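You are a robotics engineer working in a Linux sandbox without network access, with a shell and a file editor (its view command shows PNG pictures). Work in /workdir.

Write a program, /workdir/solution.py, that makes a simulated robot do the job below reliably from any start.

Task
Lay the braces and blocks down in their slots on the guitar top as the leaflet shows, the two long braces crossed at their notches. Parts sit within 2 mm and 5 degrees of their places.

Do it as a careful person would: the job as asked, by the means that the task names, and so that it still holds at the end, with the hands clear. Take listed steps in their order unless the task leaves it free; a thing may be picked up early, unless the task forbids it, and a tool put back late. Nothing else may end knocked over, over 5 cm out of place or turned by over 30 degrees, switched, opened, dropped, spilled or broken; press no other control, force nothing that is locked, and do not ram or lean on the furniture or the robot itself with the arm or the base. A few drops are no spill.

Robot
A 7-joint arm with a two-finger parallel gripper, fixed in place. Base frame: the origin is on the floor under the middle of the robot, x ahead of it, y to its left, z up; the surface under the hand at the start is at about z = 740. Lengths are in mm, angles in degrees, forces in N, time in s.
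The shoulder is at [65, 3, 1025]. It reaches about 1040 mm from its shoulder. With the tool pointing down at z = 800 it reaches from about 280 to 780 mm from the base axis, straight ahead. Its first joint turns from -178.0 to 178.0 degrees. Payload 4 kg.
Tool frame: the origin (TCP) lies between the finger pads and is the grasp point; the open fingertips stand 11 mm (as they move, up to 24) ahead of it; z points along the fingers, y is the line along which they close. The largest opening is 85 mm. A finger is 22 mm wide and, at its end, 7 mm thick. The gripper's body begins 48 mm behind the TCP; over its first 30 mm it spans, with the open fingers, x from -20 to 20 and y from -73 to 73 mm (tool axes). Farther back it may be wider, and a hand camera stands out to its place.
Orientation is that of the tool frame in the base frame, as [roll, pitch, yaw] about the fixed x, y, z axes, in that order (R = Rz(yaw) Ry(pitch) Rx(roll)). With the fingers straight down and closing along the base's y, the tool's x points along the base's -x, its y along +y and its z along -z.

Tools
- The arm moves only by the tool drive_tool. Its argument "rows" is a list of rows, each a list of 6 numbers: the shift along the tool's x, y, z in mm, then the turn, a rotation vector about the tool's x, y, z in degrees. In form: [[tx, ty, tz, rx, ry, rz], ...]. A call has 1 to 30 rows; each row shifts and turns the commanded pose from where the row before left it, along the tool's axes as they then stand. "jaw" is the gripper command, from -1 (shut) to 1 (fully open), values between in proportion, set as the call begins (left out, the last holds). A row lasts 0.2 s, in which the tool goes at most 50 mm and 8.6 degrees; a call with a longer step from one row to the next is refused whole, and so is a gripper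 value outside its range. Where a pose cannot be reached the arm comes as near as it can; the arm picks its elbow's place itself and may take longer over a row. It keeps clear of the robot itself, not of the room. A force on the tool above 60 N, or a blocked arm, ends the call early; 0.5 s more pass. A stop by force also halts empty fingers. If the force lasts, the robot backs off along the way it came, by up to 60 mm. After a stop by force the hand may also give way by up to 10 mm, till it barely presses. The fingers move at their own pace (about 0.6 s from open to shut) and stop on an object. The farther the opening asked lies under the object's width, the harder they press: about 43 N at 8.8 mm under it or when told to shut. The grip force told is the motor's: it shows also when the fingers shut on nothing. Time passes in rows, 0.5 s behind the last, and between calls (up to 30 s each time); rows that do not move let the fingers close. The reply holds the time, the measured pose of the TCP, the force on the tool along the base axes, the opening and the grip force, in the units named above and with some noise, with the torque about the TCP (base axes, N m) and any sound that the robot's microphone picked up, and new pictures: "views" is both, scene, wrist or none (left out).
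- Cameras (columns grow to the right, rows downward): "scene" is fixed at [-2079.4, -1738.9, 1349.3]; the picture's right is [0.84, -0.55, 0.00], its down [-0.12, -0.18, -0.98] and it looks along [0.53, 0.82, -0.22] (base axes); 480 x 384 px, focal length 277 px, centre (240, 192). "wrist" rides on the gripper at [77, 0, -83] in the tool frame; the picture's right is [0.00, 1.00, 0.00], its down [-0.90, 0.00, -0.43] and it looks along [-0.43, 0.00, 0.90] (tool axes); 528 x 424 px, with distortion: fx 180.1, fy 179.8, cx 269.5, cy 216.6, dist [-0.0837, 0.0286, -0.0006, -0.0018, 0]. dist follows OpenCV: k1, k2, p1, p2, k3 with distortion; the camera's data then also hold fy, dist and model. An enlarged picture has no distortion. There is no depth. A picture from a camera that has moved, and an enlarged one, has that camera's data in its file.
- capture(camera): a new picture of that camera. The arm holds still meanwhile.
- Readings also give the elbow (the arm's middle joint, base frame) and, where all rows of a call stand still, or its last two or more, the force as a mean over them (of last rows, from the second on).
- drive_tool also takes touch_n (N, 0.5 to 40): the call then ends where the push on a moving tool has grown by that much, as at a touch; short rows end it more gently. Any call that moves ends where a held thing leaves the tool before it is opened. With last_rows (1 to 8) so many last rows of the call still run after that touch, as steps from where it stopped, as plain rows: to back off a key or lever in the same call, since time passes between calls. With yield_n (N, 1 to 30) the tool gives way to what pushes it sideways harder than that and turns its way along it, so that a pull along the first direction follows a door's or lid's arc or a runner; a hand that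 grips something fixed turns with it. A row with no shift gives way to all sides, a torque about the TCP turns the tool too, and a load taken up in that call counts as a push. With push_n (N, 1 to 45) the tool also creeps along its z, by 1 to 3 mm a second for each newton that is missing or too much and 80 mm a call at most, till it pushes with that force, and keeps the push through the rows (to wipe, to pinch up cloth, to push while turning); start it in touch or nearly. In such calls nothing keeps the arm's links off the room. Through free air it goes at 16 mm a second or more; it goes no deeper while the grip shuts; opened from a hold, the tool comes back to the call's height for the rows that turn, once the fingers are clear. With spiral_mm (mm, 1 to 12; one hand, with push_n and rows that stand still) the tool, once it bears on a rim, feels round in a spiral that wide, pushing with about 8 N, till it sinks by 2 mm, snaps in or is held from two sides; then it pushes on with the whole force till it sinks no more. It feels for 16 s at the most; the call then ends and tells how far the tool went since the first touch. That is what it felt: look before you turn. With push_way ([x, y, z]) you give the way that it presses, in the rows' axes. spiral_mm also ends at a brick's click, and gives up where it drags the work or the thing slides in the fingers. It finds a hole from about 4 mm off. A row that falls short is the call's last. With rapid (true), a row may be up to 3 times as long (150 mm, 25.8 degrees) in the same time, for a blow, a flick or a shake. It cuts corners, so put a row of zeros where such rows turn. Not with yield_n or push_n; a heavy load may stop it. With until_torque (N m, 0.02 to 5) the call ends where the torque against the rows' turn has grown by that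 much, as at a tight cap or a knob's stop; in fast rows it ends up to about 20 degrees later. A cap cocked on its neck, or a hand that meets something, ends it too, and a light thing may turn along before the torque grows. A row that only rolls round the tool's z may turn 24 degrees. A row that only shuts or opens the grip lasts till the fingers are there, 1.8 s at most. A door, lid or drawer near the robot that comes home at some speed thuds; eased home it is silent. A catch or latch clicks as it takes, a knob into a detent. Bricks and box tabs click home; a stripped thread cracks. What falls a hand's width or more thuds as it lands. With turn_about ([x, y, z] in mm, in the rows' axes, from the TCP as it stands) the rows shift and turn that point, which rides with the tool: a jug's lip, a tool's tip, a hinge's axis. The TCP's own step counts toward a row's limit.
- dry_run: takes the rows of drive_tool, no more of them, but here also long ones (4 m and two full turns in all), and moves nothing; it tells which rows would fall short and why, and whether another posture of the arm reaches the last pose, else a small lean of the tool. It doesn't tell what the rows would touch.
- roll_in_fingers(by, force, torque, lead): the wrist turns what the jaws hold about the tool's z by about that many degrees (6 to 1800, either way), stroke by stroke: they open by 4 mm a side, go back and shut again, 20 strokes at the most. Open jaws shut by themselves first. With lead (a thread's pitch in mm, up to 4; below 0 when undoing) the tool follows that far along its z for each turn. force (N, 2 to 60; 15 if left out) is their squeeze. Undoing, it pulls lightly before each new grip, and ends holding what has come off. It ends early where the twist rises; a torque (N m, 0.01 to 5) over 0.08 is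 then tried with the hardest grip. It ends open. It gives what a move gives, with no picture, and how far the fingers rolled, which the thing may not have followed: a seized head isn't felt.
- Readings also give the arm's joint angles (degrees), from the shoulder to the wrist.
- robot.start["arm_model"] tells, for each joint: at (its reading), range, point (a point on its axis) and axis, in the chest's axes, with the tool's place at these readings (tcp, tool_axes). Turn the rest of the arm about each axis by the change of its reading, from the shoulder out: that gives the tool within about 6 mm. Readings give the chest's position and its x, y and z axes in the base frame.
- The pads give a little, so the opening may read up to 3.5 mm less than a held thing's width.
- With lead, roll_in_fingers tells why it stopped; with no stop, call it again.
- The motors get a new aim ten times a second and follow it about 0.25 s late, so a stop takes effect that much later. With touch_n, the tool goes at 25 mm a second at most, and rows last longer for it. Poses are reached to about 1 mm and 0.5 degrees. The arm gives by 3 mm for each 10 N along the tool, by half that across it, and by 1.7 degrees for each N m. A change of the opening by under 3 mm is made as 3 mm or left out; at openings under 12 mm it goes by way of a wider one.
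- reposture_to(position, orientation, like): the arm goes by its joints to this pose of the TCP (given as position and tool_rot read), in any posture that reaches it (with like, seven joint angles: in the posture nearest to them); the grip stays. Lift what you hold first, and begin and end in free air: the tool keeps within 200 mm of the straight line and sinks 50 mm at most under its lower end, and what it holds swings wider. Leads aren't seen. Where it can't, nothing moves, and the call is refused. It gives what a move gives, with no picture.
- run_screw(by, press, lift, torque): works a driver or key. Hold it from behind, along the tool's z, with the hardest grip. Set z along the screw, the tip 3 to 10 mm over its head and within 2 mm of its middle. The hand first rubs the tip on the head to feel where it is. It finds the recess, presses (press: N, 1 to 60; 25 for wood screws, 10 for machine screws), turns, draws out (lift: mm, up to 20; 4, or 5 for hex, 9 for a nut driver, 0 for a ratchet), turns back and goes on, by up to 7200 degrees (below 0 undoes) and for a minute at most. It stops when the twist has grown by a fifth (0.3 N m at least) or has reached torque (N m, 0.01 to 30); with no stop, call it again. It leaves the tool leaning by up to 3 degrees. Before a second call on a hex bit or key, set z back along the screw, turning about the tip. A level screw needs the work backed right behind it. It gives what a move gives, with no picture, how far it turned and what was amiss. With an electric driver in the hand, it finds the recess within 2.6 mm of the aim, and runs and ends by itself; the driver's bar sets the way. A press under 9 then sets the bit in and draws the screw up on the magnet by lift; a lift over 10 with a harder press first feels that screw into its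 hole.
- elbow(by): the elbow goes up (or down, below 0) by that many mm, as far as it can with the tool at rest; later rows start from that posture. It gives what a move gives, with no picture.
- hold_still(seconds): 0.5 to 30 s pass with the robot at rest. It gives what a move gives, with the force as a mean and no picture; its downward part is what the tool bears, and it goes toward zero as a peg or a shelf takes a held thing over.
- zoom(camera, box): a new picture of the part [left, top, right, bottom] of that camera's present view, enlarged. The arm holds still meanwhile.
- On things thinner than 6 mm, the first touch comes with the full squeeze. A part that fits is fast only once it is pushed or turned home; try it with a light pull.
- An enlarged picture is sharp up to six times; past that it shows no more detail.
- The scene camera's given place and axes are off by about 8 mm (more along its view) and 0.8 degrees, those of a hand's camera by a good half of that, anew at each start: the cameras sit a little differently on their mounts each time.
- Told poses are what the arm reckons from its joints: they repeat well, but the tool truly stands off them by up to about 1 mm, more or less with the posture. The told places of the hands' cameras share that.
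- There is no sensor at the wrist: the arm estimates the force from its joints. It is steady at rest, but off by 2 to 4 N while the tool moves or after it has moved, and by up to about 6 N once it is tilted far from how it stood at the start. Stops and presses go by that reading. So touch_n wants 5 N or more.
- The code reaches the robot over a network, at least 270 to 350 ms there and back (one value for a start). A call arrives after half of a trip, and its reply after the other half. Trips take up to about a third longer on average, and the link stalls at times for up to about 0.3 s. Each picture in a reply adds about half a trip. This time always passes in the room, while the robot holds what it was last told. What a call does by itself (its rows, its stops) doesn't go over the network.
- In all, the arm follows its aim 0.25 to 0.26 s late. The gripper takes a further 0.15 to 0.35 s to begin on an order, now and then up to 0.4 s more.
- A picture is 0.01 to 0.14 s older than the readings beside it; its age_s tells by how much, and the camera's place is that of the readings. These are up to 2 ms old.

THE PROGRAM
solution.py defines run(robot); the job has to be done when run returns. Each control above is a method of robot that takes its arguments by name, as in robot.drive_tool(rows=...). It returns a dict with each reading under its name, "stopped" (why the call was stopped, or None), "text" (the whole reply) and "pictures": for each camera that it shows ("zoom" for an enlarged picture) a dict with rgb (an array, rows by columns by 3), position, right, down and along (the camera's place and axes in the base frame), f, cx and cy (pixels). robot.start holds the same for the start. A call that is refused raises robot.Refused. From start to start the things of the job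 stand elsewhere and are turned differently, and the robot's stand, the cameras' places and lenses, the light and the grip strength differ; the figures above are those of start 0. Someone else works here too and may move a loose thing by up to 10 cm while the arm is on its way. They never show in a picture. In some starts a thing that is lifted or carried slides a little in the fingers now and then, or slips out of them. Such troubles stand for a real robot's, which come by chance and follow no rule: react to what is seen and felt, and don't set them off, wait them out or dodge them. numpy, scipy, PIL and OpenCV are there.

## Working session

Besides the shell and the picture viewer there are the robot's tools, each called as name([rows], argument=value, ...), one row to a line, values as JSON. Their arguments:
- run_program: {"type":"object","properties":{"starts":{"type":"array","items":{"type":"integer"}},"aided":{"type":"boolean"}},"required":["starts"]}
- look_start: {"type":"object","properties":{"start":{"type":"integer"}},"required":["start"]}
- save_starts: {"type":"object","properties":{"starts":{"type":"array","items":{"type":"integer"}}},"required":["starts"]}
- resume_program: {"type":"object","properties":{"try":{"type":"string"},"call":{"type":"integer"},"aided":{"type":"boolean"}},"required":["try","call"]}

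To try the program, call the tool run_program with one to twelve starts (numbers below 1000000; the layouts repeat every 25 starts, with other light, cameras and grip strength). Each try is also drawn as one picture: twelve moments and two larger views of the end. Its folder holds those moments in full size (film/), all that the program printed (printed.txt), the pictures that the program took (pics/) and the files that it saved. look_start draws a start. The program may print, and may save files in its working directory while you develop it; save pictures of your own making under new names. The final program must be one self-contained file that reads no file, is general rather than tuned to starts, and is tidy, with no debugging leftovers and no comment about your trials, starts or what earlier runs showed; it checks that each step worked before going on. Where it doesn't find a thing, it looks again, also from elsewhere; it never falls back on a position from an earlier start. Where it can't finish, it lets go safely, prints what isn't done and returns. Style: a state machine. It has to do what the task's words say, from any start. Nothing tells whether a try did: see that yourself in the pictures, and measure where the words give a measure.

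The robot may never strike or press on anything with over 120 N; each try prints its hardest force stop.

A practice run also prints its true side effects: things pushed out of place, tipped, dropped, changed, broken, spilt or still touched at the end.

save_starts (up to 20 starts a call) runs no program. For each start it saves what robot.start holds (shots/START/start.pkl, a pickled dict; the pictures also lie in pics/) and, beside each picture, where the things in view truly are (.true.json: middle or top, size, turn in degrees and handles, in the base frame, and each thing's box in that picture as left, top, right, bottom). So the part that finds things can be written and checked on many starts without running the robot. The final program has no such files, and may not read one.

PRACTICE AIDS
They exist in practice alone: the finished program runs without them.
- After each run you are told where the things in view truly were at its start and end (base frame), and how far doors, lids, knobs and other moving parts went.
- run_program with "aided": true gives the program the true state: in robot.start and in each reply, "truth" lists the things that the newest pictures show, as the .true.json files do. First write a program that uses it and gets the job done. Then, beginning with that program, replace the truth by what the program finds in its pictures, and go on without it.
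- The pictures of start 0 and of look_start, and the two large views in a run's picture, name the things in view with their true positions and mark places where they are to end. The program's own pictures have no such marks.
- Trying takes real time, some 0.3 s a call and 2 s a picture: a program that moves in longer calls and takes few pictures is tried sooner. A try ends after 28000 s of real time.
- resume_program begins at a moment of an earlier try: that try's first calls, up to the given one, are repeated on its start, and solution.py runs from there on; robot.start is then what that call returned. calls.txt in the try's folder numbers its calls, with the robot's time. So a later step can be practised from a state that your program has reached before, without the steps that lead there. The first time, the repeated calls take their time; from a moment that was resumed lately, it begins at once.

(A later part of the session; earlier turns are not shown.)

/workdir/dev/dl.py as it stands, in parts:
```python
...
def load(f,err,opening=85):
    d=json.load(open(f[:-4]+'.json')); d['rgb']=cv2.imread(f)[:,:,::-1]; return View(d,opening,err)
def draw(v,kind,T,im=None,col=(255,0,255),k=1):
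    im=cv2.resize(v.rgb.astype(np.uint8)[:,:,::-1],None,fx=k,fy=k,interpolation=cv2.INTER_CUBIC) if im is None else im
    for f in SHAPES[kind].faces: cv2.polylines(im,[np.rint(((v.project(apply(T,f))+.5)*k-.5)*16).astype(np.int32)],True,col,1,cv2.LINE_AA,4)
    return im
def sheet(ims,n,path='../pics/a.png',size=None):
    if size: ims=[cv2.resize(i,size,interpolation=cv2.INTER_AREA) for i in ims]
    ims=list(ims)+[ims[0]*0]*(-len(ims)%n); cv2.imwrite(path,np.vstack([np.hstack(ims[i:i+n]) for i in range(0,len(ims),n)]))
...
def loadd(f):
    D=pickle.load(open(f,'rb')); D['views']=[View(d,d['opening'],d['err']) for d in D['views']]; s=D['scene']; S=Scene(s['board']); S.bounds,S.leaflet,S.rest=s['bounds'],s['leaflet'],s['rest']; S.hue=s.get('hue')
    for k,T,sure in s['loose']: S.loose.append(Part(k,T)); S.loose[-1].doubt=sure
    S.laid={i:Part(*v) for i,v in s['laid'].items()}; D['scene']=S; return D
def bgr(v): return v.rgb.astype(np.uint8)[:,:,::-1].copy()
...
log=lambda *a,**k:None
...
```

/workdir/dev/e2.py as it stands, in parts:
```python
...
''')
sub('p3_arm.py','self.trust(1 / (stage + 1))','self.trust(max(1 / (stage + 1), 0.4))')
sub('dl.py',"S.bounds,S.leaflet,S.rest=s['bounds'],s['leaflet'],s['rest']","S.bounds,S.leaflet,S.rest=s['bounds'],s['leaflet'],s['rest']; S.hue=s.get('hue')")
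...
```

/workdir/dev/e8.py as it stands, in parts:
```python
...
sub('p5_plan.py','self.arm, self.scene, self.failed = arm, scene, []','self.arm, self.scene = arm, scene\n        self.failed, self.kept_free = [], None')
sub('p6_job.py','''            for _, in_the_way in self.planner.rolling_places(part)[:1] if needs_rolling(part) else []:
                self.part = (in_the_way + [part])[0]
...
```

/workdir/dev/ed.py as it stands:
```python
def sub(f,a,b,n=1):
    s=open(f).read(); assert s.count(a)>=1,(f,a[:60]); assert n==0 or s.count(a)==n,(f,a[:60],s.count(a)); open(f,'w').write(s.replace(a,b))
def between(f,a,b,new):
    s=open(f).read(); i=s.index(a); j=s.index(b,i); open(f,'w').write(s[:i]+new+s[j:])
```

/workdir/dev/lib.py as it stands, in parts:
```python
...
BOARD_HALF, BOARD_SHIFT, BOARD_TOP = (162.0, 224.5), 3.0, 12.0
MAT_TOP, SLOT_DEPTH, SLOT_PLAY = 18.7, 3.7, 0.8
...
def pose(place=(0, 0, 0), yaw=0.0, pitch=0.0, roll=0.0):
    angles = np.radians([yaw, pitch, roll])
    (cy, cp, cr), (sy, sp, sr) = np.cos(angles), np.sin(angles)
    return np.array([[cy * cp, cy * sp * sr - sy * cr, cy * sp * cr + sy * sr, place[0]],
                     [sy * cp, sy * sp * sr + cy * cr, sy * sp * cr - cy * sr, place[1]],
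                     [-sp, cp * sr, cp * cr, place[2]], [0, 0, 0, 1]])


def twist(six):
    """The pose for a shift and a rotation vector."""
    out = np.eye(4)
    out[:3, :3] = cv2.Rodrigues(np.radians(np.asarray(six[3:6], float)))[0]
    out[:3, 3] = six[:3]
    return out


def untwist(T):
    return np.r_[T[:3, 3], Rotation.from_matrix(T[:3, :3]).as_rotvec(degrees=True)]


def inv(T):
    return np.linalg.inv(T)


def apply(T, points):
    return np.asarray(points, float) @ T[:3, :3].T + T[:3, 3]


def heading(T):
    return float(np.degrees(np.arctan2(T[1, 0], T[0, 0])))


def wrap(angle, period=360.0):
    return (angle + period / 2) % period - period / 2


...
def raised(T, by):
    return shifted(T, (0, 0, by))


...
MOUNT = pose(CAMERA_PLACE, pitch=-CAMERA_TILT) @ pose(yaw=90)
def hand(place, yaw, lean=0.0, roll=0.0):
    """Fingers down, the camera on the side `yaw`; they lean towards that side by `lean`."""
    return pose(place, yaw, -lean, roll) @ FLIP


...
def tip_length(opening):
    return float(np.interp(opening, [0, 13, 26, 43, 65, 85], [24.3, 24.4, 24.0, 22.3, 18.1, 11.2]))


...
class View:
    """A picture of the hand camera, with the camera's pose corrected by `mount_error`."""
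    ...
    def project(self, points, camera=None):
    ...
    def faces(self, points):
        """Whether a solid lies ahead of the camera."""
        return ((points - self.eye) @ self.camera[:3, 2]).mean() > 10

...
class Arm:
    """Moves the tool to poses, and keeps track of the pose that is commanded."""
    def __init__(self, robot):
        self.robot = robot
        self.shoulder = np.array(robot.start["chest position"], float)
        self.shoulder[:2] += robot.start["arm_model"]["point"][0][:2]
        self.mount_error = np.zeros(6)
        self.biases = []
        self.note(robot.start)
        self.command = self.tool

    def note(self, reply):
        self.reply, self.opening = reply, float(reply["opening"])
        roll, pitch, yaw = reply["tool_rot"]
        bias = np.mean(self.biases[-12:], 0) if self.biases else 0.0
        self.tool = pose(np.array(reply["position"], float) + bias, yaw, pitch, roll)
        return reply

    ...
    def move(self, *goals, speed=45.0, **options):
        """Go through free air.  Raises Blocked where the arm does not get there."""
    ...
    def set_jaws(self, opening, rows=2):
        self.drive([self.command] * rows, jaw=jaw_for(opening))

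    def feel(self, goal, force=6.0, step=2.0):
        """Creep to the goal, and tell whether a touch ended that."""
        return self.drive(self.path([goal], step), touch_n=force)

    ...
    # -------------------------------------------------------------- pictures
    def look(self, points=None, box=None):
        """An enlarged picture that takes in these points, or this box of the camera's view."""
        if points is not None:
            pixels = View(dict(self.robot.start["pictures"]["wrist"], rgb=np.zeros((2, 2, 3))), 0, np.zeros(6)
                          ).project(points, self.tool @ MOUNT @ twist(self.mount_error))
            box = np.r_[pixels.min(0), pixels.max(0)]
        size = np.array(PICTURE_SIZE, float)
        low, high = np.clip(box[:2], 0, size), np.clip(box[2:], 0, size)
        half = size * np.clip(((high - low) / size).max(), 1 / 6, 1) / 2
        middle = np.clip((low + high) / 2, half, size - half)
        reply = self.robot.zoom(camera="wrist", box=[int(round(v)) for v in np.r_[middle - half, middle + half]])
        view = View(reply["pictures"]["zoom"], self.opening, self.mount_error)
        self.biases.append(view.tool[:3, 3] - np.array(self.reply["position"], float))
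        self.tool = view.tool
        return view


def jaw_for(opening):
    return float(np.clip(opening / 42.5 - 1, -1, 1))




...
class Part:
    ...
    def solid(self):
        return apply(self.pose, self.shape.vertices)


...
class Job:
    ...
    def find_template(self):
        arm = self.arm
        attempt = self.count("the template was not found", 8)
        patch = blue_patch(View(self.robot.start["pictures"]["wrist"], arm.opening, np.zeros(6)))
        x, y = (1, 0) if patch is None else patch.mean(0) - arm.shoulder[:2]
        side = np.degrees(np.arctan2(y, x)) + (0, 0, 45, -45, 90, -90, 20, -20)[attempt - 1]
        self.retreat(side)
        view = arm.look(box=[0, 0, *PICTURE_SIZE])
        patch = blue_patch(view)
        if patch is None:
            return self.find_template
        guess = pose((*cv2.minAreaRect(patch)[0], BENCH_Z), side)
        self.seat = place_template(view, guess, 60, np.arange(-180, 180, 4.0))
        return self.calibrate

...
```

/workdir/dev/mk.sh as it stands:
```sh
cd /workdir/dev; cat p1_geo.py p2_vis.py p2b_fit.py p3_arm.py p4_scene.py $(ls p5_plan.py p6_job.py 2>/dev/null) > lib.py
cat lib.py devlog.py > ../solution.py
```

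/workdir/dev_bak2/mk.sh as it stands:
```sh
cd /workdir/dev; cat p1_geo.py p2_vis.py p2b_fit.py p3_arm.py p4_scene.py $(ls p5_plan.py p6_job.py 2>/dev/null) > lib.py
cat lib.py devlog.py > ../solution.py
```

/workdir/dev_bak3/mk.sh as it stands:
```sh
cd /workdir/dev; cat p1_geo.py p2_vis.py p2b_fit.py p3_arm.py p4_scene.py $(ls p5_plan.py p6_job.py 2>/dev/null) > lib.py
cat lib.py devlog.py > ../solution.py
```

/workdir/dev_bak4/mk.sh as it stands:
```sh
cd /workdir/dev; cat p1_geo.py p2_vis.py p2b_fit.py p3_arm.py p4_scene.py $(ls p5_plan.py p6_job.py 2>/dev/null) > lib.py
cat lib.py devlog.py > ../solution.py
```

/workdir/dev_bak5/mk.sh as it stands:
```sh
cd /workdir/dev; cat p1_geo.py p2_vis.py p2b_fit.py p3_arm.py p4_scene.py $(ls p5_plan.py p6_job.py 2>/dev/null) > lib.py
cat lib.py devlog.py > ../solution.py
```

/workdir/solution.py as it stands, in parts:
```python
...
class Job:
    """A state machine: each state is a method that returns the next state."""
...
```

View /workdir/pics/a.png

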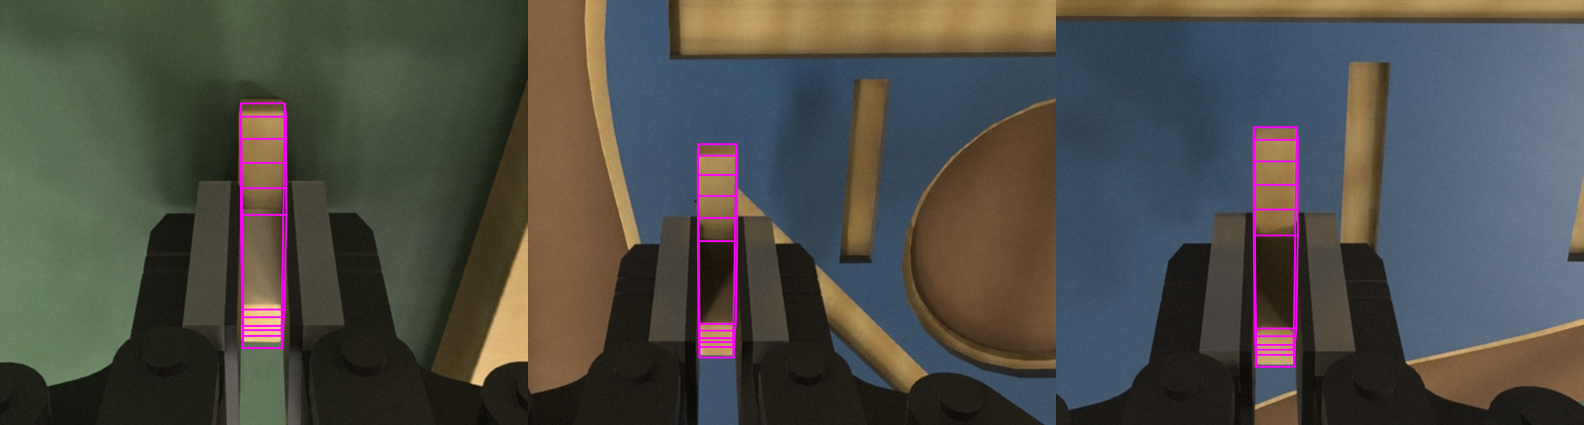

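```bash
cd /workdir/dev; grep -A1 "inhand" ../runs/049_start16/log.txt | grep reg | head -12 | cut -c1-80; python3 - <<'E'
from dl import *
np.set_printoptions(suppress=True,precision=2,linewidth=160)
import pickle
for s in (16,4,0,1):
    R=pickle.load(open(f'../shots/{s}/start.pkl','rb')); print(s,R['position'],R['chest position'],R['opening'],R['arm_model']['tcp'], R['pictures']['wrist']['f'])
D=loadd('../runs/049_start16/d039.pkl'); S=D['scene']
for t in D['truth']: print(t['name'],apply(inv(S.board),t['centre']),wrap(t['yaw']-heading(S.board),180).__round__(1),t.get('foot_top_z'))
E
sed -n '/^def register/,$p' p2_vis.py; cat p2b_fit.py
```

```text
 136.8    reg [-0.25  0.42  0.   -0.   -0.   -0.01] 257 0.96 
 175.1    reg [-1.1   0.66  0.    0.    0.   -0.07] 20 0.95 
 242.8    reg [-0.61  0.21 -0.   -0.   -0.   -0.06] 144 0.94 
 276.9    reg [ 0.   -0.83  0.   -0.   -0.    0.02] 63 1.0 
 491.8    reg [-0.05 -1.09  0.   -0.   -0.    0.02] 63 1.0 
 557.6    reg [-0.39 -1.13  0.    0.    0.   -0.06] 67 1.0 
 638.9    reg [-0.76  0.77  0.    0.   -0.    0.02] 62 0.98 
 685.5    reg [-0.84  0.69  0.    0.   -0.    0.01] 67 0.96 
 693.0    reg [-0.65  0.64  0.    0.   -0.    0.02] 67 0.99 
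 833.0    reg [-0.64  0.74  0.    0.   -0.    0.02] 66 0.97 
1003.5    reg [-0.83  0.57  0.    0.   -0.   -0.  ] 69 0.95 
1050.5    reg [-0.68  1.01  0.    0.   -0.   -0.  ] 68 0.99 
16 [314.9, 330.1, 982.8] [0.1, -0.1, 1024.8] 85.3 [314.9, 330.1, -41.9] 180.1
4 [372.3, -269.0, 1004.9] [-0.0, -0.0, 1024.8] 85.2 [372.3, -268.9, -19.8] 180.1
0 [459.3, -35.4, 1076.3] [-0.0, -0.0, 1024.7] 85.1 [459.4, -35.5, 51.5] 180.1
1 [430.4, -291.5, 987.8] [-0.2, 0.1, 1024.7] 85.2 [430.5, -291.5, -37.0] 180.1
long lower brace [-10.07 276.69  12.02] -2.0 [740.0, 756.0]
long upper brace [ -37.1  -276.26   12.02] -0.0 [740.0, 756.0]
thick brace [ 46.51 319.11  13.02] -3.0 [740.0, 757.0]
tone bar [ -76.04 -453.73   11.02] -5.0 [740.0, 753.0]
short brace [-138.22 -320.78    9.02] 24.0 [740.0, 751.0]
short brace [ -51.25 -329.99    9.02] -30.0 [740.0, 751.0]
short brace [-51.84 103.46  24.02] 90.0 [755.0, 766.0]
short brace [ 52.1  102.73  24.02] 90.0 [755.0, 766.0]
short brace [   1.77 -378.8     9.02] 28.0 [740.0, 751.0]
short brace [211.27 326.84   9.02] -26.0 [740.0, 751.0]
flat strip [ -0.91 162.85  23.02] -0.0 [755.0, 763.0]
neck block [ 246.45 -308.15   24.02] -46.0 [740.0, 780.0]
tail block [  30.07 -306.68   24.02] -5.0 [740.0, 780.0]
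bridge plate [ -0.27 -61.31  21.02] -0.0 [755.0, 759.0]
square cleat [ -63.23 -162.4    22.02] -45.0 [755.0, 762.0]
def register(view, board, hidden, sigma, reaches):
    """Where the board lies as this view sees it, with the marks that tell so."""
    x, marks = np.zeros(6), None
    pivot = pose(view.onto_level(view.centre, board[2, 3] + MAT_TOP)[0])
    local = inv(pivot) @ board
    for reach in reaches:
        marks = points, pixels, normals, _ = rim_marks(view, moved(pivot, x) @ local, hidden, reach)
        if len(points) >= 10:
            x = solve(lambda y: ((view.project(apply(moved(pivot, y) @ local, points)) - pixels)
                                 * normals).sum(1), x, sigma, scale=0.6 * reach, rounds=3)
    return moved(pivot, x) @ local, marks


# ------------------------------------------------------------------ a part in a picture
FIXED = 1e-3


def outline(view, kind, T, hidden, above=-1.0):
    """The part's silhouette, where the view shows it: part points, pixels, normals, scale."""
    shape = SHAPES[kind]
    sight = apply(inv(T), view.eye) - shape.points
    rim = ((sight * shape.first).sum(1) > 0) != ((sight * shape.second).sum(1) > 0)
    rim &= shape.points[:, 2] > above
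    points, turn = shape.points[rim], T[:3, :3].T
    pixels, normals, zoom = view.edge_frames(apply(T, points), shape.tangents[rim] @ turn,
                                             (shape.first + shape.second)[rim] @ turn)
    keep = view.inside(pixels, 5) & ~view.lookup(view.paint_part(kind, T), pixels + 3 * normals)
    keep &= ~view.lookup(hidden, pixels + 2 * normals) & ~view.lookup(hidden, pixels - normals)
    return points[keep], pixels[keep], normals[keep], zoom[keep]


def fit_part(sights, kind, T, sigma, reaches, above=-1.0):
    """Pull the part's silhouette onto the edges of wood.  `sights` holds (view, hidden) pairs.

    Gives the pose, and the share of the silhouette that has an edge on it."""
    x, share = np.zeros(6), 0.0
    for reach in reaches:
        marks, total = [], 0
        for view, hidden in sights:
            points, pixels, normals, zoom = outline(view, kind, T @ twist(x), hidden, above)
            total += len(points)
            if len(points):
                offset, steep = view.find_edges(view.contrast, pixels, normals, np.maximum(reach * zoom, 2.0))
                pixels = pixels + normals * offset[:, None]
                good = (steep > max(1.5, 0.2 * np.median(steep))) & ~view.lookup(hidden, pixels + 2 * normals)
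                marks.append((view, points[good], pixels[good], normals[good], zoom[good]))

        def residuals(y):
            at = T @ twist(y)
            return np.concatenate([((view.project(apply(at, points)) - pixels) * normals).sum(1)
                                   / np.maximum(1.0, 0.25 * zoom) for view, points, pixels, normals, zoom in marks])

        if sum(len(m[1]) for m in marks) < 8:
            return T, 0.0
        x = solve(residuals, x, sigma, scale=0.7 * reach, rounds=3)
        share = float((np.abs(residuals(x)) < 1.6).sum() / total)
    return T @ twist(x), share
```

```bash
cd /workdir/dev; python3 - <<'E'
from dl import *
np.set_printoptions(suppress=True,precision=2,linewidth=160)
ims=[]
for s,n in ((16,18),(0,None),(2,None)):
    if n is None:
        L=open(f'../runs/049_start{s}/log.txt').read(); L=L[L.find('SLOT 3 '):]; L=L[L.find('state carry'):]; n=int(L[L.find('#')+1:].split()[0])
    D=loadd(f'../runs/049_start{s}/d{n:03d}.pkl'); S=D['scene']; v=D['views'][0]; T=v.tool@D['held']
    im=cv2.resize(bgr(v),None,fx=2,fy=2,interpolation=cv2.INTER_CUBIC)
    im=np.clip(255*(im/255.)**.6,0,255).astype(np.uint8)
    o=v.opening; tip=tip_length(o)
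    for sg in (-1,1):
        P=np.array([(11,sg*o/2,tip),(11,sg*(o/2+7.5),tip),(11,sg*(o/2+7.5),tip-37.5),(11,sg*o/2,tip-37.5)])
        cv2.polylines(im,[np.rint(((v.project(apply(v.tool,P))+.5)*2-.5)*16).astype(np.int32)],True,(0,255,255),1,cv2.LINE_AA,4)
    draw(v,D['kind'],T,im,k=2)
    c=(v.project(apply(v.tool,(11,0,tip)))*2).astype(int); ims.append(cv2.getRectSubPix(im,(330,560),(float(c[0]),float(c[1]+40))))
    print(s,n,v.focal,untwist(inv(v.tool)@T))
sheet(ims,3)
E
```

```text
16 18 [736.5 736.5] [   0.14   -0.29   29.23 -180.     -0.22    0.  ]
0 18 [705.2 705.2] [   0.17    0.05   28.66   -0.05 -180.      0.  ]
2 16 [750.5 750.5] [ -0.28  -0.24  28.59 180.    -0.14  -0.  ]
```

View /workdir/pics/a.png

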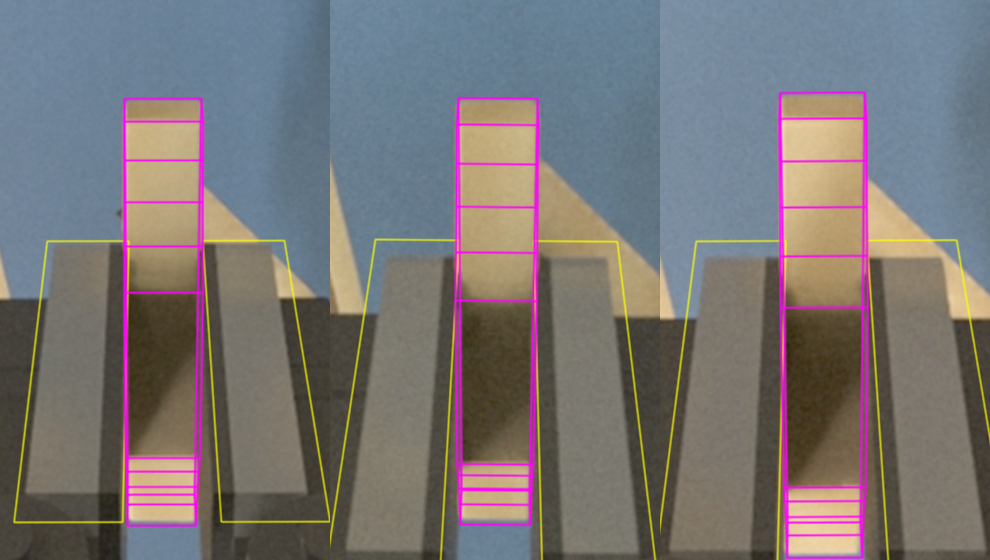

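```bash
cd /workdir/dev; for s in 16 4 11 12 19 0 15 17; do echo $s $(grep -m1 " level " ../runs/049_start$s/log.txt | awk '{print $3}' | cut -c1-6) $(grep -m4 "  grip" ../runs/049_start$s/log.txt | awk '{print $3"/"$4}'); done; sed -n 1,22p ../runs/049_start16/calls.txt | tr '\n' ';'; python3 - <<'E'
from dl import *
D=loadd('../runs/049_start16/d001.pkl'); S=D['scene']; B=S.board.copy(); B[2,3]=740
open('../solution.py','w').write(open('lib.py').read()+f'''
log=lambda *a,**k:None
def run(robot):
    arm=Arm(robot); B=np.array({B.tolist()})
    for jaw,x,y in ((0,60,45),(0,60,45),(3,60,45),(14,75,40),(30,75,40),(0,-75,40),(0,130,100)):
        o=jaw; z=MAT_TOP if x<100 else BOARD_TOP
        T=hand(apply(B,(x,y,z+tip_length(o))),heading(B))
        arm.move(raised(arm.tool,30),raised(T,40),raised(T,15),jaw=jaw_for(o)); arm.set_jaws(o,3); out=[]
        for f in (5,9,9,22):
            t=arm.feel(raised(T,-15),f,2); r=arm.reply
            out.append((f,round(arm.tool[2,3]-T[2,3],1),r['force'][2],r['opening'],r['gripper_force']))
        print(jaw,x,y,out,r['stopped'][:150])
''')
E
```

```text
16 735.97 15.9/36.0 16.7/35.9 21.9/36.2 6.8/36.3
4 737.64 0.0/16.6 16.3/22.8 16.1/23.0 16.8/23.7
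11 739.07 16.1/20.3 16.9/20.8 0.0/10.6 0.0/15.4
12 738.99 16.0/31.7 16.0/32.1 16.0/32.2 16.7/32.1
19 739.32 16.4/26.2 15.9/25.6 16.8/25.7 16.8/25.5
0 740.04 16.0/42.7 0.0/32.7 16.8/42.7 22.1/42.9
15 739.99 15.8/36.5 16.9/36.9 22.0/36.4 6.8/36.9
17 739.38 16.0/34.4 16.7/34.8 22.1/34.7 6.8/34.8
1 1.9 s drive_tool;2 9.3 s reposture_to;3 9.6 s zoom;4 12.0 s drive_tool;5 12.4 s zoom;6 16.6 s drive_tool;7 17.0 s zoom;8 20.3 s drive_tool;9 20.6 s zoom;10 24.7 s drive_tool;11 25.1 s zoom;12 28.3 s drive_tool;13 28.7 s zoom;14 33.6 s drive_tool;15 37.4 s drive_tool;16 39.4 s drive_tool;17 41.2 s drive_tool;18 44.1 s drive_tool;19 44.5 s zoom;20 47.1 s drive_tool;21 47.5 s zoom;22 49.5 s drive_tool;
```

resume_program(try="049_start16", call=13, aided=true)

```text
start 16: the program ran to its end; ended at 124 s after 42 calls; force stops 0; side effects: none; picture: runs/050_start16/film.png
truly, at the start (base frame, mm): long lower brace middle [166.0, 531.0, 748.0], turned 43.0 degrees; long upper brace middle [538.0, 121.0, 748.0], turned 45.0 degrees; thick brace middle [176.0, 601.0, 749.0], turned 42.0 degrees; tone bar middle [636.0, -32.0, 747.0], turned -140.0 degrees; short brace middle [498.0, 18.0, 745.0], turned 69.0 degrees; short brace middle [570.0, 41.0, 745.0], turned 39.0 degrees; short brace middle [151.0, 636.0, 745.0], turned 51.0 degrees; short brace middle [287.0, 723.0, 745.0], turned 19.0 degrees; flat strip middle [55.0, 672.0, 744.0], turned -71.0 degrees; neck block middle [761.0, 299.0, 760.0], turned 179.0 degrees; tail block middle [607.0, 147.0, 760.0], turned 40.0 degrees; bridge plate middle [51.0, 488.0, 752.0], turned 38.0 degrees; square cleat middle [618.0, 262.0, 743.0], turned -56.0 degrees; plate rest middle [51.0, 488.0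, 745.0], turned 38.0 degrees; bracing leaflet middle [551.0, 614.0, 873.0], turned -44.0 degrees
truly, at the end (base frame, mm): long lower brace middle [166.0, 531.0, 748.0], turned 43.0 degrees; long upper brace middle [538.0, 121.0, 748.0], turned 45.0 degrees; thick brace middle [176.0, 601.0, 749.0], turned 42.0 degrees; short brace middle [40.0, 555.0, 745.0], turned 29.0 degrees; short brace middle [151.0, 636.0, 745.0], turned 51.0 degrees; flat strip middle [55.0, 672.0, 744.0], turned -71.0 degrees; neck block middle [761.0, 299.0, 760.0], turned 179.0 degrees; tail block middle [607.0, 147.0, 760.0], turned 40.0 degrees; square cleat middle [618.0, 262.0, 743.0], turned -56.0 degrees; bracing leaflet middle [551.0, 614.0, 873.0], turned -44.0 degrees
0 60 45 [(5, np.float64(-0.4), 0.8, 0.0, 25.8), (9, np.float64(-0.6), 0.3, 0.0, 26.3), (9, np.float64(-0.6), 0.9, 0.0, 26.0), (22, np.float64(-0.6), 1.3, 0.0, 25.7)] stopped in row 9: the force on the tool changed by as much as was asked; the commanded pose now lies on the row's line, as far along as the tool got
0 60 45 [(5, np.float64(-0.5), 1.8, 0.0, 25.8), (9, np.float64(-0.5), 1.5, 0.0, 25.9), (9, np.float64(-0.5), 1.5, 0.0, 25.6), (22, np.float64(-0.5), 1.7, 0.0, 26.0)] stopped in row 10: the force on the tool changed by as much as was asked; the commanded pose now lies on the row's line, as far along as the tool got
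3 60 45 [(5, np.float64(-0.4), 2.0, 1.9, 0.0), (9, np.float64(-0.4), 1.8, 1.9, 0.1), (9, np.float64(-0.4), 1.8, 1.9, 0.0), (22, np.float64(-0.4), 2.1, 1.9, 0.1)] stopped in row 10: the force on the tool changed by as much as was asked; the commanded pose now lies on the row's line, as far along as the tool got
14 75 40 [(5, np.float64(-0.2), 1.1, 14.0, 0.0), (9, np.float64(-0.2), 0.2, 14.0, 0.0), (9, np.float64(-0.2), 0.7, 14.0, 0.0), (22, np.float64(-0.2), 0.2, 14.0, 0.0)] stopped in row 10: the force on the tool changed by as much as was asked; the commanded pose now lies on the row's line, as far along as the tool got
30 75 40 [(5, np.float64(-0.4), 1.9, 30.0, 0.1), (9, np.float64(-0.4), 2.0, 30.0, 0.0), (9, np.float64(-0.4), 2.0, 30.0, 0.0), (22, np.float64(-0.4), 2.4, 30.0, 0.5)] stopped in row 10: the force on the tool changed by as much as was asked; the commanded pose now lies on the row's line, as far along as the tool got
0 -75 40 [(5, np.float64(-0.5), 1.4, 0.0, 28.9), (9, np.float64(-0.5), 1.3, 0.0, 28.7), (9, np.float64(-0.5), 1.2, 0.0, 28.6), (22, np.float64(-0.5), 0.9, 0.0, 29.2)] stopped in row 8: the force on the tool changed by as much as was asked; the commanded pose now lies on the row's line, as far along as the tool got
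0 130 100 [(5, np.float64(-0.2), 1.4, 0.0, 28.4), (9, np.float64(-0.2), 1.5, 0.0, 29.4), (9, np.float64(-0.2), 1.8, 0.0, 28.9), (22, np.float64(-0.2), 2.7, 0.0, 28.9)] stopped in row 10: the force on the tool changed by as much as was asked; the commanded pose now lies on the row's line, as far along as the tool got
```

```bash
cd /workdir/dev; python3 - <<'E'
from dl import *
np.set_printoptions(suppress=True,precision=2,linewidth=160)
for s in range(25):
    R=pickle.load(open(f'../shots/{s}/start.pkl','rb')); r,p,y=R['tool_rot']; T=pose(R['position'],y,p,r)
    P=R['pictures']['wrist']; C=np.eye(4); C[:3,:3]=np.array([P[k] for k in ('right','down','along')]).T; C[:3,3]=P['position']
    d=untwist(inv(T)@C@inv(MOUNT))
    print(s,d,(T[:3,:3]@d[:3]), np.array(R['position'])-np.array(R['arm_model']['tcp'])-R['chest position'],P['f'],P['cx'],P['cy'])
E
grep -n "bias" lib.py
```

```text
0 [-0.34  0.46 -0.01  0.    0.04 -0.02] [0.34 0.46 0.01] [-0.1  0.1  0.1] 180.1 269.5 216.6
1 [0.35 0.42 0.04 0.03 0.03 0.02] [-0.35  0.42 -0.04] [ 0.1 -0.1  0.1] 180.1 269.5 216.6
2 [-0.06  0.19  0.15  0.    0.03 -0.07] [ 0.06  0.19 -0.15] [-0.   0.4  0. ] 180.1 269.5 216.6
3 [ 0.15  0.64 -0.16 -0.02  0.03 -0.01] [-0.15  0.64  0.16] [-0.3  0.  -0.2] 180.1 269.5 216.6
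4 [ 0.28 -0.37  1.08 -0.07  0.03  0.05] [-0.28 -0.37 -1.08] [ 0.  -0.1 -0.1] 180.1 269.5 216.6
5 [-0.22  0.01 -0.11  0.07 -0.08  0.09] [0.22 0.01 0.11] [0.1 0.4 0. ] 180.1 269.5 216.6
6 [-0.34 -0.14 -0.06  0.05  0.04  0.02] [ 0.34 -0.14  0.06] [-0.1 -0.4 -0.1] 180.1 269.5 216.6
7 [-0.44 -0.13  0.15 -0.04  0.07 -0.02] [ 0.44 -0.13 -0.15] [-0.6  0.3  0. ] 180.1 269.5 216.6
8 [-0.47 -0.05  0.23 -0.13 -0.05 -0.01] [ 0.47 -0.05 -0.23] [-0.3  0.   0.2] 180.1 269.5 216.6
9 [-0.13  0.38  0.07 -0.06 -0.02 -0.  ] [ 0.13  0.38 -0.07] [-0.2  0.1 -0.2] 180.1 269.5 216.6
10 [-0.42  0.1  -0.02 -0.08 -0.01  0.08] [0.42 0.1  0.02] [-0.1 -0.2  0.1] 180.1 269.5 216.6
11 [ 0.52  0.41  0.22 -0.01  0.11 -0.  ] [-0.52  0.41 -0.22] [ 0.  -0.2 -0.1] 180.1 269.5 216.6
12 [-0.07 -0.33  0.03 -0.02  0.02  0.11] [ 0.07 -0.33 -0.03] [-0.1  0.2  0.1] 180.1 269.5 216.6
13 [0.04 0.42 0.24 0.09 0.1  0.03] [-0.04  0.42 -0.24] [0.2 0.2 0. ] 180.1 269.5 216.6
14 [ 0.31 -0.46  0.21 -0.09  0.01 -0.04] [-0.31 -0.46 -0.21] [0.1 0.1 0. ] 180.1 269.5 216.6
15 [ 0.14 -0.77 -0.24 -0.07 -0.08  0.12] [-0.14 -0.77  0.24] [0.3 0.2 0. ] 180.1 269.5 216.6
16 [-1.65 -0.2   3.14 -0.06  0.03 -0.01] [ 1.65 -0.2  -3.14] [-0.1  0.1 -0.1] 180.1 269.5 216.6
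17 [ 1.01 -0.27 -0.09  0.08  0.04  0.02] [-1.01 -0.27  0.09] [-0.   0.2 -0.1] 180.1 269.5 216.6
18 [-0.34  0.53 -0.12  0.03 -0.09 -0.06] [0.34 0.53 0.12] [ 0.1 -0.2  0. ] 180.1 269.5 216.6
19 [-0.43  0.07  0.36  0.16  0.04 -0.08] [ 0.43  0.07 -0.36] [-0.1  0.2  0.2] 180.1 269.5 216.6
20 [-0.52 -0.28  0.18 -0.01 -0.01  0.07] [ 0.52 -0.28 -0.18] [ 0.   0.1 -0.2] 180.1 269.5 216.6
21 [ 0.32 -0.36  0.13 -0.04  0.04 -0.01] [-0.32 -0.36 -0.13] [-0.1 -0.2  0. ] 180.1 269.5 216.6
22 [ 1.09  0.09 -0.43 -0.03 -0.01  0.04] [-1.09  0.09  0.43] [ 0.  -0.1 -0.1] 180.1 269.5 216.6
23 [ 0.13  0.82  0.14 -0.12 -0.01 -0.12] [-0.14  0.82 -0.14] [0.2 0.3 0.3] 180.1 269.5 216.6
24 [-0.02 -0.64 -0.22  0.02 -0.01 -0.07] [ 0.02 -0.64  0.22] [ 0.1  0.3 -0.1] 180.1 269.5 216.6
542:        self.biases = []
549:        bias = np.mean(self.biases[-12:], 0) if self.biases else 0.0
550:        self.tool = pose(np.array(reply["position"], float) + bias, yaw, pitch, roll)
657:        self.biases.append(view.tool[:3, 3] - np.array(self.reply["position"], float))
```

```bash
cd /workdir/dev; sh mk.sh; cat >> ../solution.py <<'E'
_look=Arm.look; _REC=[]
def look(self,points=None,box=None):
    before=dict(self.reply); z=self.robot.zoom; got=[]
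    class Z:
        def __getattr__(s,k): return getattr(R0,k)
        def zoom(s,**k): got.append(z(**k)); return got[-1]
    R0=self.robot; self.robot=Z(); v=_look(self,points,box); self.robot=R0
    r=got[0]; _REC.append(dict(before={k:before[k] for k in ('position','tool_rot')},after={k:r.get(k) for k in ('position','tool_rot')},tool=v.tool.copy(),keys=list(r)))
    _pk.dump(_REC,open('rec.pkl','wb')); return v
Arm.look=look
Job.choose=lambda self: None
E
```

```text
(no output)
```

run_program(starts=[16,4,22], aided=true)

```text
start 16: the program ran to its end; ended at 65 s after 33 calls; force stops 0; side effects: none; picture: runs/051_start16/film.png
truly, at the start (base frame, mm): long lower brace middle [166.0, 531.0, 748.0], turned 43.0 degrees; long upper brace middle [538.0, 121.0, 748.0], turned 45.0 degrees; thick brace middle [176.0, 601.0, 749.0], turned 42.0 degrees; tone bar middle [636.0, -32.0, 747.0], turned -140.0 degrees; short brace middle [498.0, 18.0, 745.0], turned 69.0 degrees; short brace middle [570.0, 41.0, 745.0], turned 39.0 degrees; short brace middle [151.0, 636.0, 745.0], turned 51.0 degrees; short brace middle [287.0, 723.0, 745.0], turned 19.0 degrees; flat strip middle [55.0, 672.0, 744.0], turned -71.0 degrees; neck block middle [761.0, 299.0, 760.0], turned 179.0 degrees; tail block middle [607.0, 147.0, 760.0], turned 40.0 degrees; bridge plate middle [51.0, 488.0, 752.0], turned 38.0 degrees; square cleat middle [618.0, 262.0, 743.0], turned -56.0 degrees; plate rest middle [51.0, 488.0, 745.0], turned 38.0 degrees; bracing leaflet middle [551.0, 614.0, 873.0], turned -44.0 degrees
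truly, at the end (base frame, mm): long lower brace middle [166.0, 531.0, 748.0], turned 43.0 degrees; long upper brace middle [538.0, 121.0, 748.0], turned 45.0 degrees; thick brace middle [176.0, 601.0, 749.0], turned 42.0 degrees; short brace middle [498.0, 18.0, 745.0], turned 69.0 degrees; short brace middle [40.0, 555.0, 745.0], turned 29.0 degrees; short brace middle [151.0, 636.0, 745.0], turned 51.0 degrees; short brace middle [287.0, 723.0, 745.0], turned 19.0 degrees; flat strip middle [55.0, 672.0, 744.0], turned -71.0 degrees; neck block middle [761.0, 299.0, 760.0], turned 179.0 degrees; tail block middle [607.0, 147.0, 760.0], turned 40.0 degrees; bridge plate middle [51.0, 488.0, 752.0], turned 38.0 degrees; plate rest middle [51.0, 488.0, 745.0], turned 38.0 degrees; bracing leaflet middle [551.0, 614.0, 873.0], turned -44.0 degrees

start 4: the program ran to its end; ended at 66 s after 33 calls; force stops 0; side effects: none; picture: runs/051_start4/film.png
truly, at the start (base frame, mm): long lower brace middle [531.0, 380.0, 748.0], turned 177.0 degrees; long upper brace middle [525.0, -133.0, 748.0], turned -9.0 degrees; thick brace middle [637.0, 434.0, 749.0], turned -1.0 degrees; tone bar middle [515.0, -346.0, 747.0], turned -118.0 degrees; tone bar middle [810.0, -102.0, 747.0], turned 91.0 degrees; short brace middle [534.0, -248.0, 745.0], turned 7.0 degrees; short brace middle [555.0, -187.0, 745.0], turned -4.0 degrees; short brace middle [666.0, -204.0, 745.0], turned -12.0 degrees; neck block middle [710.0, -362.0, 760.0], turned -75.0 degrees; tail block middle [696.0, -245.0, 760.0], turned 166.0 degrees; square cleat middle [420.0, -217.0, 743.0], turned -51.0 degrees
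truly, at the end (base frame, mm): long lower brace middle [531.0, 380.0, 748.0], turned 177.0 degrees; long upper brace middle [525.0, -133.0, 748.0], turned -9.0 degrees; thick brace middle [637.0, 434.0, 749.0], turned -1.0 degrees; short brace middle [503.0, 507.0, 745.0], turned 6.0 degrees; short brace middle [592.0, 526.0, 745.0], turned 25.0 degrees; short brace middle [618.0, 466.0, 745.0], turned 5.0 degrees; flat strip middle [637.0, 578.0, 744.0], turned 179.0 degrees; neck block middle [710.0, -362.0, 760.0], turned -75.0 degrees; tail block middle [696.0, -245.0, 760.0], turned 166.0 degrees; bridge plate middle [422.0, 496.0, 752.0], turned 8.0 degrees; square cleat middle [420.0, -217.0, 743.0], turned -51.0 degrees; plate rest middle [422.0, 496.0, 745.0], turned 8.0 degrees; bracing leaflet middle [882.0, 222.0, 873.0], turned -88.0 degrees

start 22: the program ran to its end; ended at 66 s after 33 calls; force stops 0; side effects: none; picture: runs/051_start22/film.png
truly, at the start (base frame, mm): long lower brace middle [556.0, 287.0, 748.0], turned 0.0 degrees; long upper brace middle [477.0, -245.0, 748.0], turned -7.0 degrees; thick brace middle [577.0, 347.0, 749.0], turned -3.0 degrees; tone bar middle [372.0, -195.0, 747.0], turned -2.0 degrees; tone bar middle [400.0, -481.0, 747.0], turned 9.0 degrees; short brace middle [422.0, -301.0, 745.0], turned 10.0 degrees; short brace middle [466.0, -341.0, 745.0], turned -8.0 degrees; short brace middle [684.0, -341.0, 745.0], turned -14.0 degrees; short brace middle [635.0, 415.0, 745.0], turned 35.0 degrees; neck block middle [751.0, -399.0, 760.0], turned -147.0 degrees; tail block middle [512.0, -446.0, 760.0], turned -67.0 degrees; square cleat middle [636.0, -366.0, 743.0], turned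 -2.0 degrees; bracing leaflet middle [826.0, -62.0, 873.0], turned -78.0 degrees
truly, at the end (base frame, mm): long lower brace middle [556.0, 287.0, 748.0], turned 0.0 degrees; long upper brace middle [477.0, -245.0, 748.0], turned -7.0 degrees; thick brace middle [577.0, 347.0, 749.0], turned -3.0 degrees; tone bar middle [372.0, -195.0, 747.0], turned -2.0 degrees; short brace middle [422.0, -301.0, 745.0], turned 10.0 degrees; short brace middle [395.0, 419.0, 745.0], turned -20.0 degrees; short brace middle [496.0, 394.0, 745.0], turned 24.0 degrees; short brace middle [635.0, 415.0, 745.0], turned 35.0 degrees; flat strip middle [536.0, 461.0, 744.0], turned 25.0 degrees; tail block middle [512.0, -446.0, 760.0], turned -67.0 degrees; bridge plate middle [383.0, 340.0, 752.0], turned 5.0 degrees; plate rest middle [383.0, 340.0, 745.0], turned 5.0 degrees
```

```bash
cd /workdir/dev; python3 - <<'E'
from dl import *
np.set_printoptions(suppress=True,precision=2,linewidth=160)
for s in (16,4,22):
    R=pickle.load(open(f'../runs/051_start{s}/rec.pkl','rb')); print(s,R[0]['keys'])
    for key in ('before','after'):
        if R[0][key]['position'] is None: continue
        A=np.vstack([np.c_[r['tool'][:3,:3],np.eye(3)] for r in R]); y=np.concatenate([r['tool'][:3,3]-r[key]['position'] for r in R])
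        x=np.linalg.lstsq(np.vstack([A,np.diag([.03]*3+[.03,.03,.3])]),np.r_[y,np.zeros(6)],rcond=None)[0]
        rot=np.array([untwist(inv(pose((0,0,0),*r[key]['tool_rot'][::-1]))@r['tool'])[3:] for r in R])
        print(key,'m',x[:3],'b',x[3:],'res',(y-A@x).reshape(-1,3).std(0),'rot',rot.mean(0),rot.std(0))
E
```

```text
16 ['stopped', 'text', '0.94 times; it has an f, cx and cy of its own', 'truth', 'pictures']
before m [-1.2  -0.22  2.91] b [ 0.35 -0.34 -0.5 ] res [0.23 0.18 0.28] rot [0.05 0.03 0.02] [0.1  0.07 0.06]
4 ['stopped', 'text', '0.94 times; it has an f, cx and cy of its own', 'truth', 'pictures']
before m [-0.43 -0.07  2.37] b [-0.76 -0.36  1.12] res [0.32 0.29 0.26] rot [-0.   -0.02  0.1 ] [0.06 0.07 0.07]
22 ['stopped', 'text', '0.94 times; it has an f, cx and cy of its own', 'truth', 'pictures']
before m [0.2  0.04 0.35] b [-0.76  0.05  0.36] res [0.18 0.32 0.24] rot [0.03 0.02 0.01] [0.06 0.04 0.07]
```

```bash
cd /workdir/dev; grep -n "View(" lib.py; python3 - <<'E'
from ed import *
A,J='p3_arm.py','p6_job.py'
sub(A,'''        self.note(robot.start)
        self.command = self.tool
''','''        self.note(robot.start)
        self.command, self.camera_ahead = self.tool, 0.0
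        offset = inv(self.tool) @ self.view(robot.start["pictures"]["wrist"]).tool
        self.camera_ahead = offset[2, 3] / MOUNT[2, 2]
''')
sub(A,'''    def look(self, points=None, box=None):''','''    def view(self, picture):
        """The picture as a view.  The camera's told place may lie ahead of the mount's, along its axis."""
        place = np.array(picture["position"]) - self.camera_ahead * np.array(picture["along"])
        return View(dict(picture, position=place), self.opening, self.mount_error)

    def look(self, points=None, box=None):''')
sub(A,'''        view = View(reply["pictures"]["zoom"], self.opening, self.mount_error)''','''        view = self.view(reply["pictures"]["zoom"])''')
sub(A,'''            pixels = View(dict(self.robot.start["pictures"]["wrist"], rgb=np.zeros((2, 2, 3))), 0, np.zeros(6)
                          ).project(points, self.tool @ MOUNT @ twist(self.mount_error))
''','''            lens = self.view(dict(self.robot.start["pictures"]["wrist"], rgb=np.zeros((2, 2, 3))))
            pixels = lens.project(points, self.tool @ MOUNT @ twist(self.mount_error))
''')
sub(J,'''View(self.robot.start["pictures"]["wrist"], arm.opening, np.zeros(6))''','''arm.view(self.robot.start["pictures"]["wrist"])''')
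E
sed -n '/^def calibrate/,/^def register/p' p2_vis.py; python3 - <<'E'
from dl import *
np.set_printoptions(suppress=True,precision=1,linewidth=160)
ims=[]
for n in (28,49,50,52,55,58):
    D=loadd(f'../runs/049_start11/d{n:03d}.pkl'); S=D['scene']; v=D['views'][0]; im=bgr(v)
    for p in S.loose:
        if v.faces(p.solid()): draw(v,p.kind,p.pose,im)
    ims.append(im)
    print(n,[(t['name'][:6],apply(inv(S.board),t['centre']).round().tolist(),t.get('tilt')) for t in D['truth'] if np.linalg.norm(np.array(t['centre'])[:2]-(480,200))<90])
sheet(ims,3)
E
```

```text
648:            pixels = View(dict(self.robot.start["pictures"]["wrist"], rgb=np.zeros((2, 2, 3))), 0, np.zeros(6)
656:        view = View(reply["pictures"]["zoom"], self.opening, self.mount_error)
1645:        patch = blue_patch(View(self.robot.start["pictures"]["wrist"], arm.opening, np.zeros(6)))
def calibrate(views, boards, level):
    """The board's pose at this level and the camera's mount error, from rough board poses."""
    marks = []
    for view, board in zip(views, boards):
        view.correct(np.zeros(6))
        marks.append(register(view, board, view.fingers(6), (8, 8, 10, 1, 1, 2), (4, 3, 2, 1))[1])
    x = np.zeros(9 + 3 * len(views))

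    def board_of(x):
        return boards[0] @ pose((x[6], x[7], level - boards[0][2, 3]), x[8])

    def residuals(x):
        out = []
        for i, (view, (points, pixels, normals, _)) in enumerate(zip(views, marks)):
            camera = shifted(view.tool @ MOUNT @ twist(x[:6]), x[9 + 3 * i:12 + 3 * i])
            out.append(((view.project(apply(board_of(x), points), camera) - pixels) * normals).sum(1))
        return np.concatenate(out)

    sigma = [10] * 3 + [1] * 3 + [30, 30, 5] + [0.08] * 3 * len(views)
    for scale in (10.0, 2.0, 0.6):
        x = solve(residuals, x, sigma, scale=scale, rounds=3)
    for view in views:
        view.correct(x[:6])
    good = min(m[3] for m in marks) > 0.6 and np.median(np.abs(residuals(x))) < 0.6
    return (board_of(x), x[:6]) if good else None


def register(view, board, hidden, sigma, reaches):
28 [('long u', [19.0, -280.0, 9.0], 0), ('short ', [-41.0, -214.0, 18.0], 0), ('short ', [26.0, -330.0, 6.0], 0)]
49 [('long u', [19.0, -280.0, 9.0], 0), ('short ', [-41.0, -214.0, 18.0], 0)]
50 [('long u', [57.0, -270.0, 9.0], 0), ('short ', [-41.0, -214.0, 18.0], 0)]
52 [('long u', [57.0, -270.0, 9.0], 0), ('short ', [-41.0, -214.0, 18.0], 0)]
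55 [('long u', [54.0, -285.0, 5.0], 90), ('short ', [-41.0, -214.0, 18.0], 0)]
58 [('long u', [54.0, -285.0, 5.0], 90), ('short ', [-41.0, -214.0, 18.0], 0)]
```

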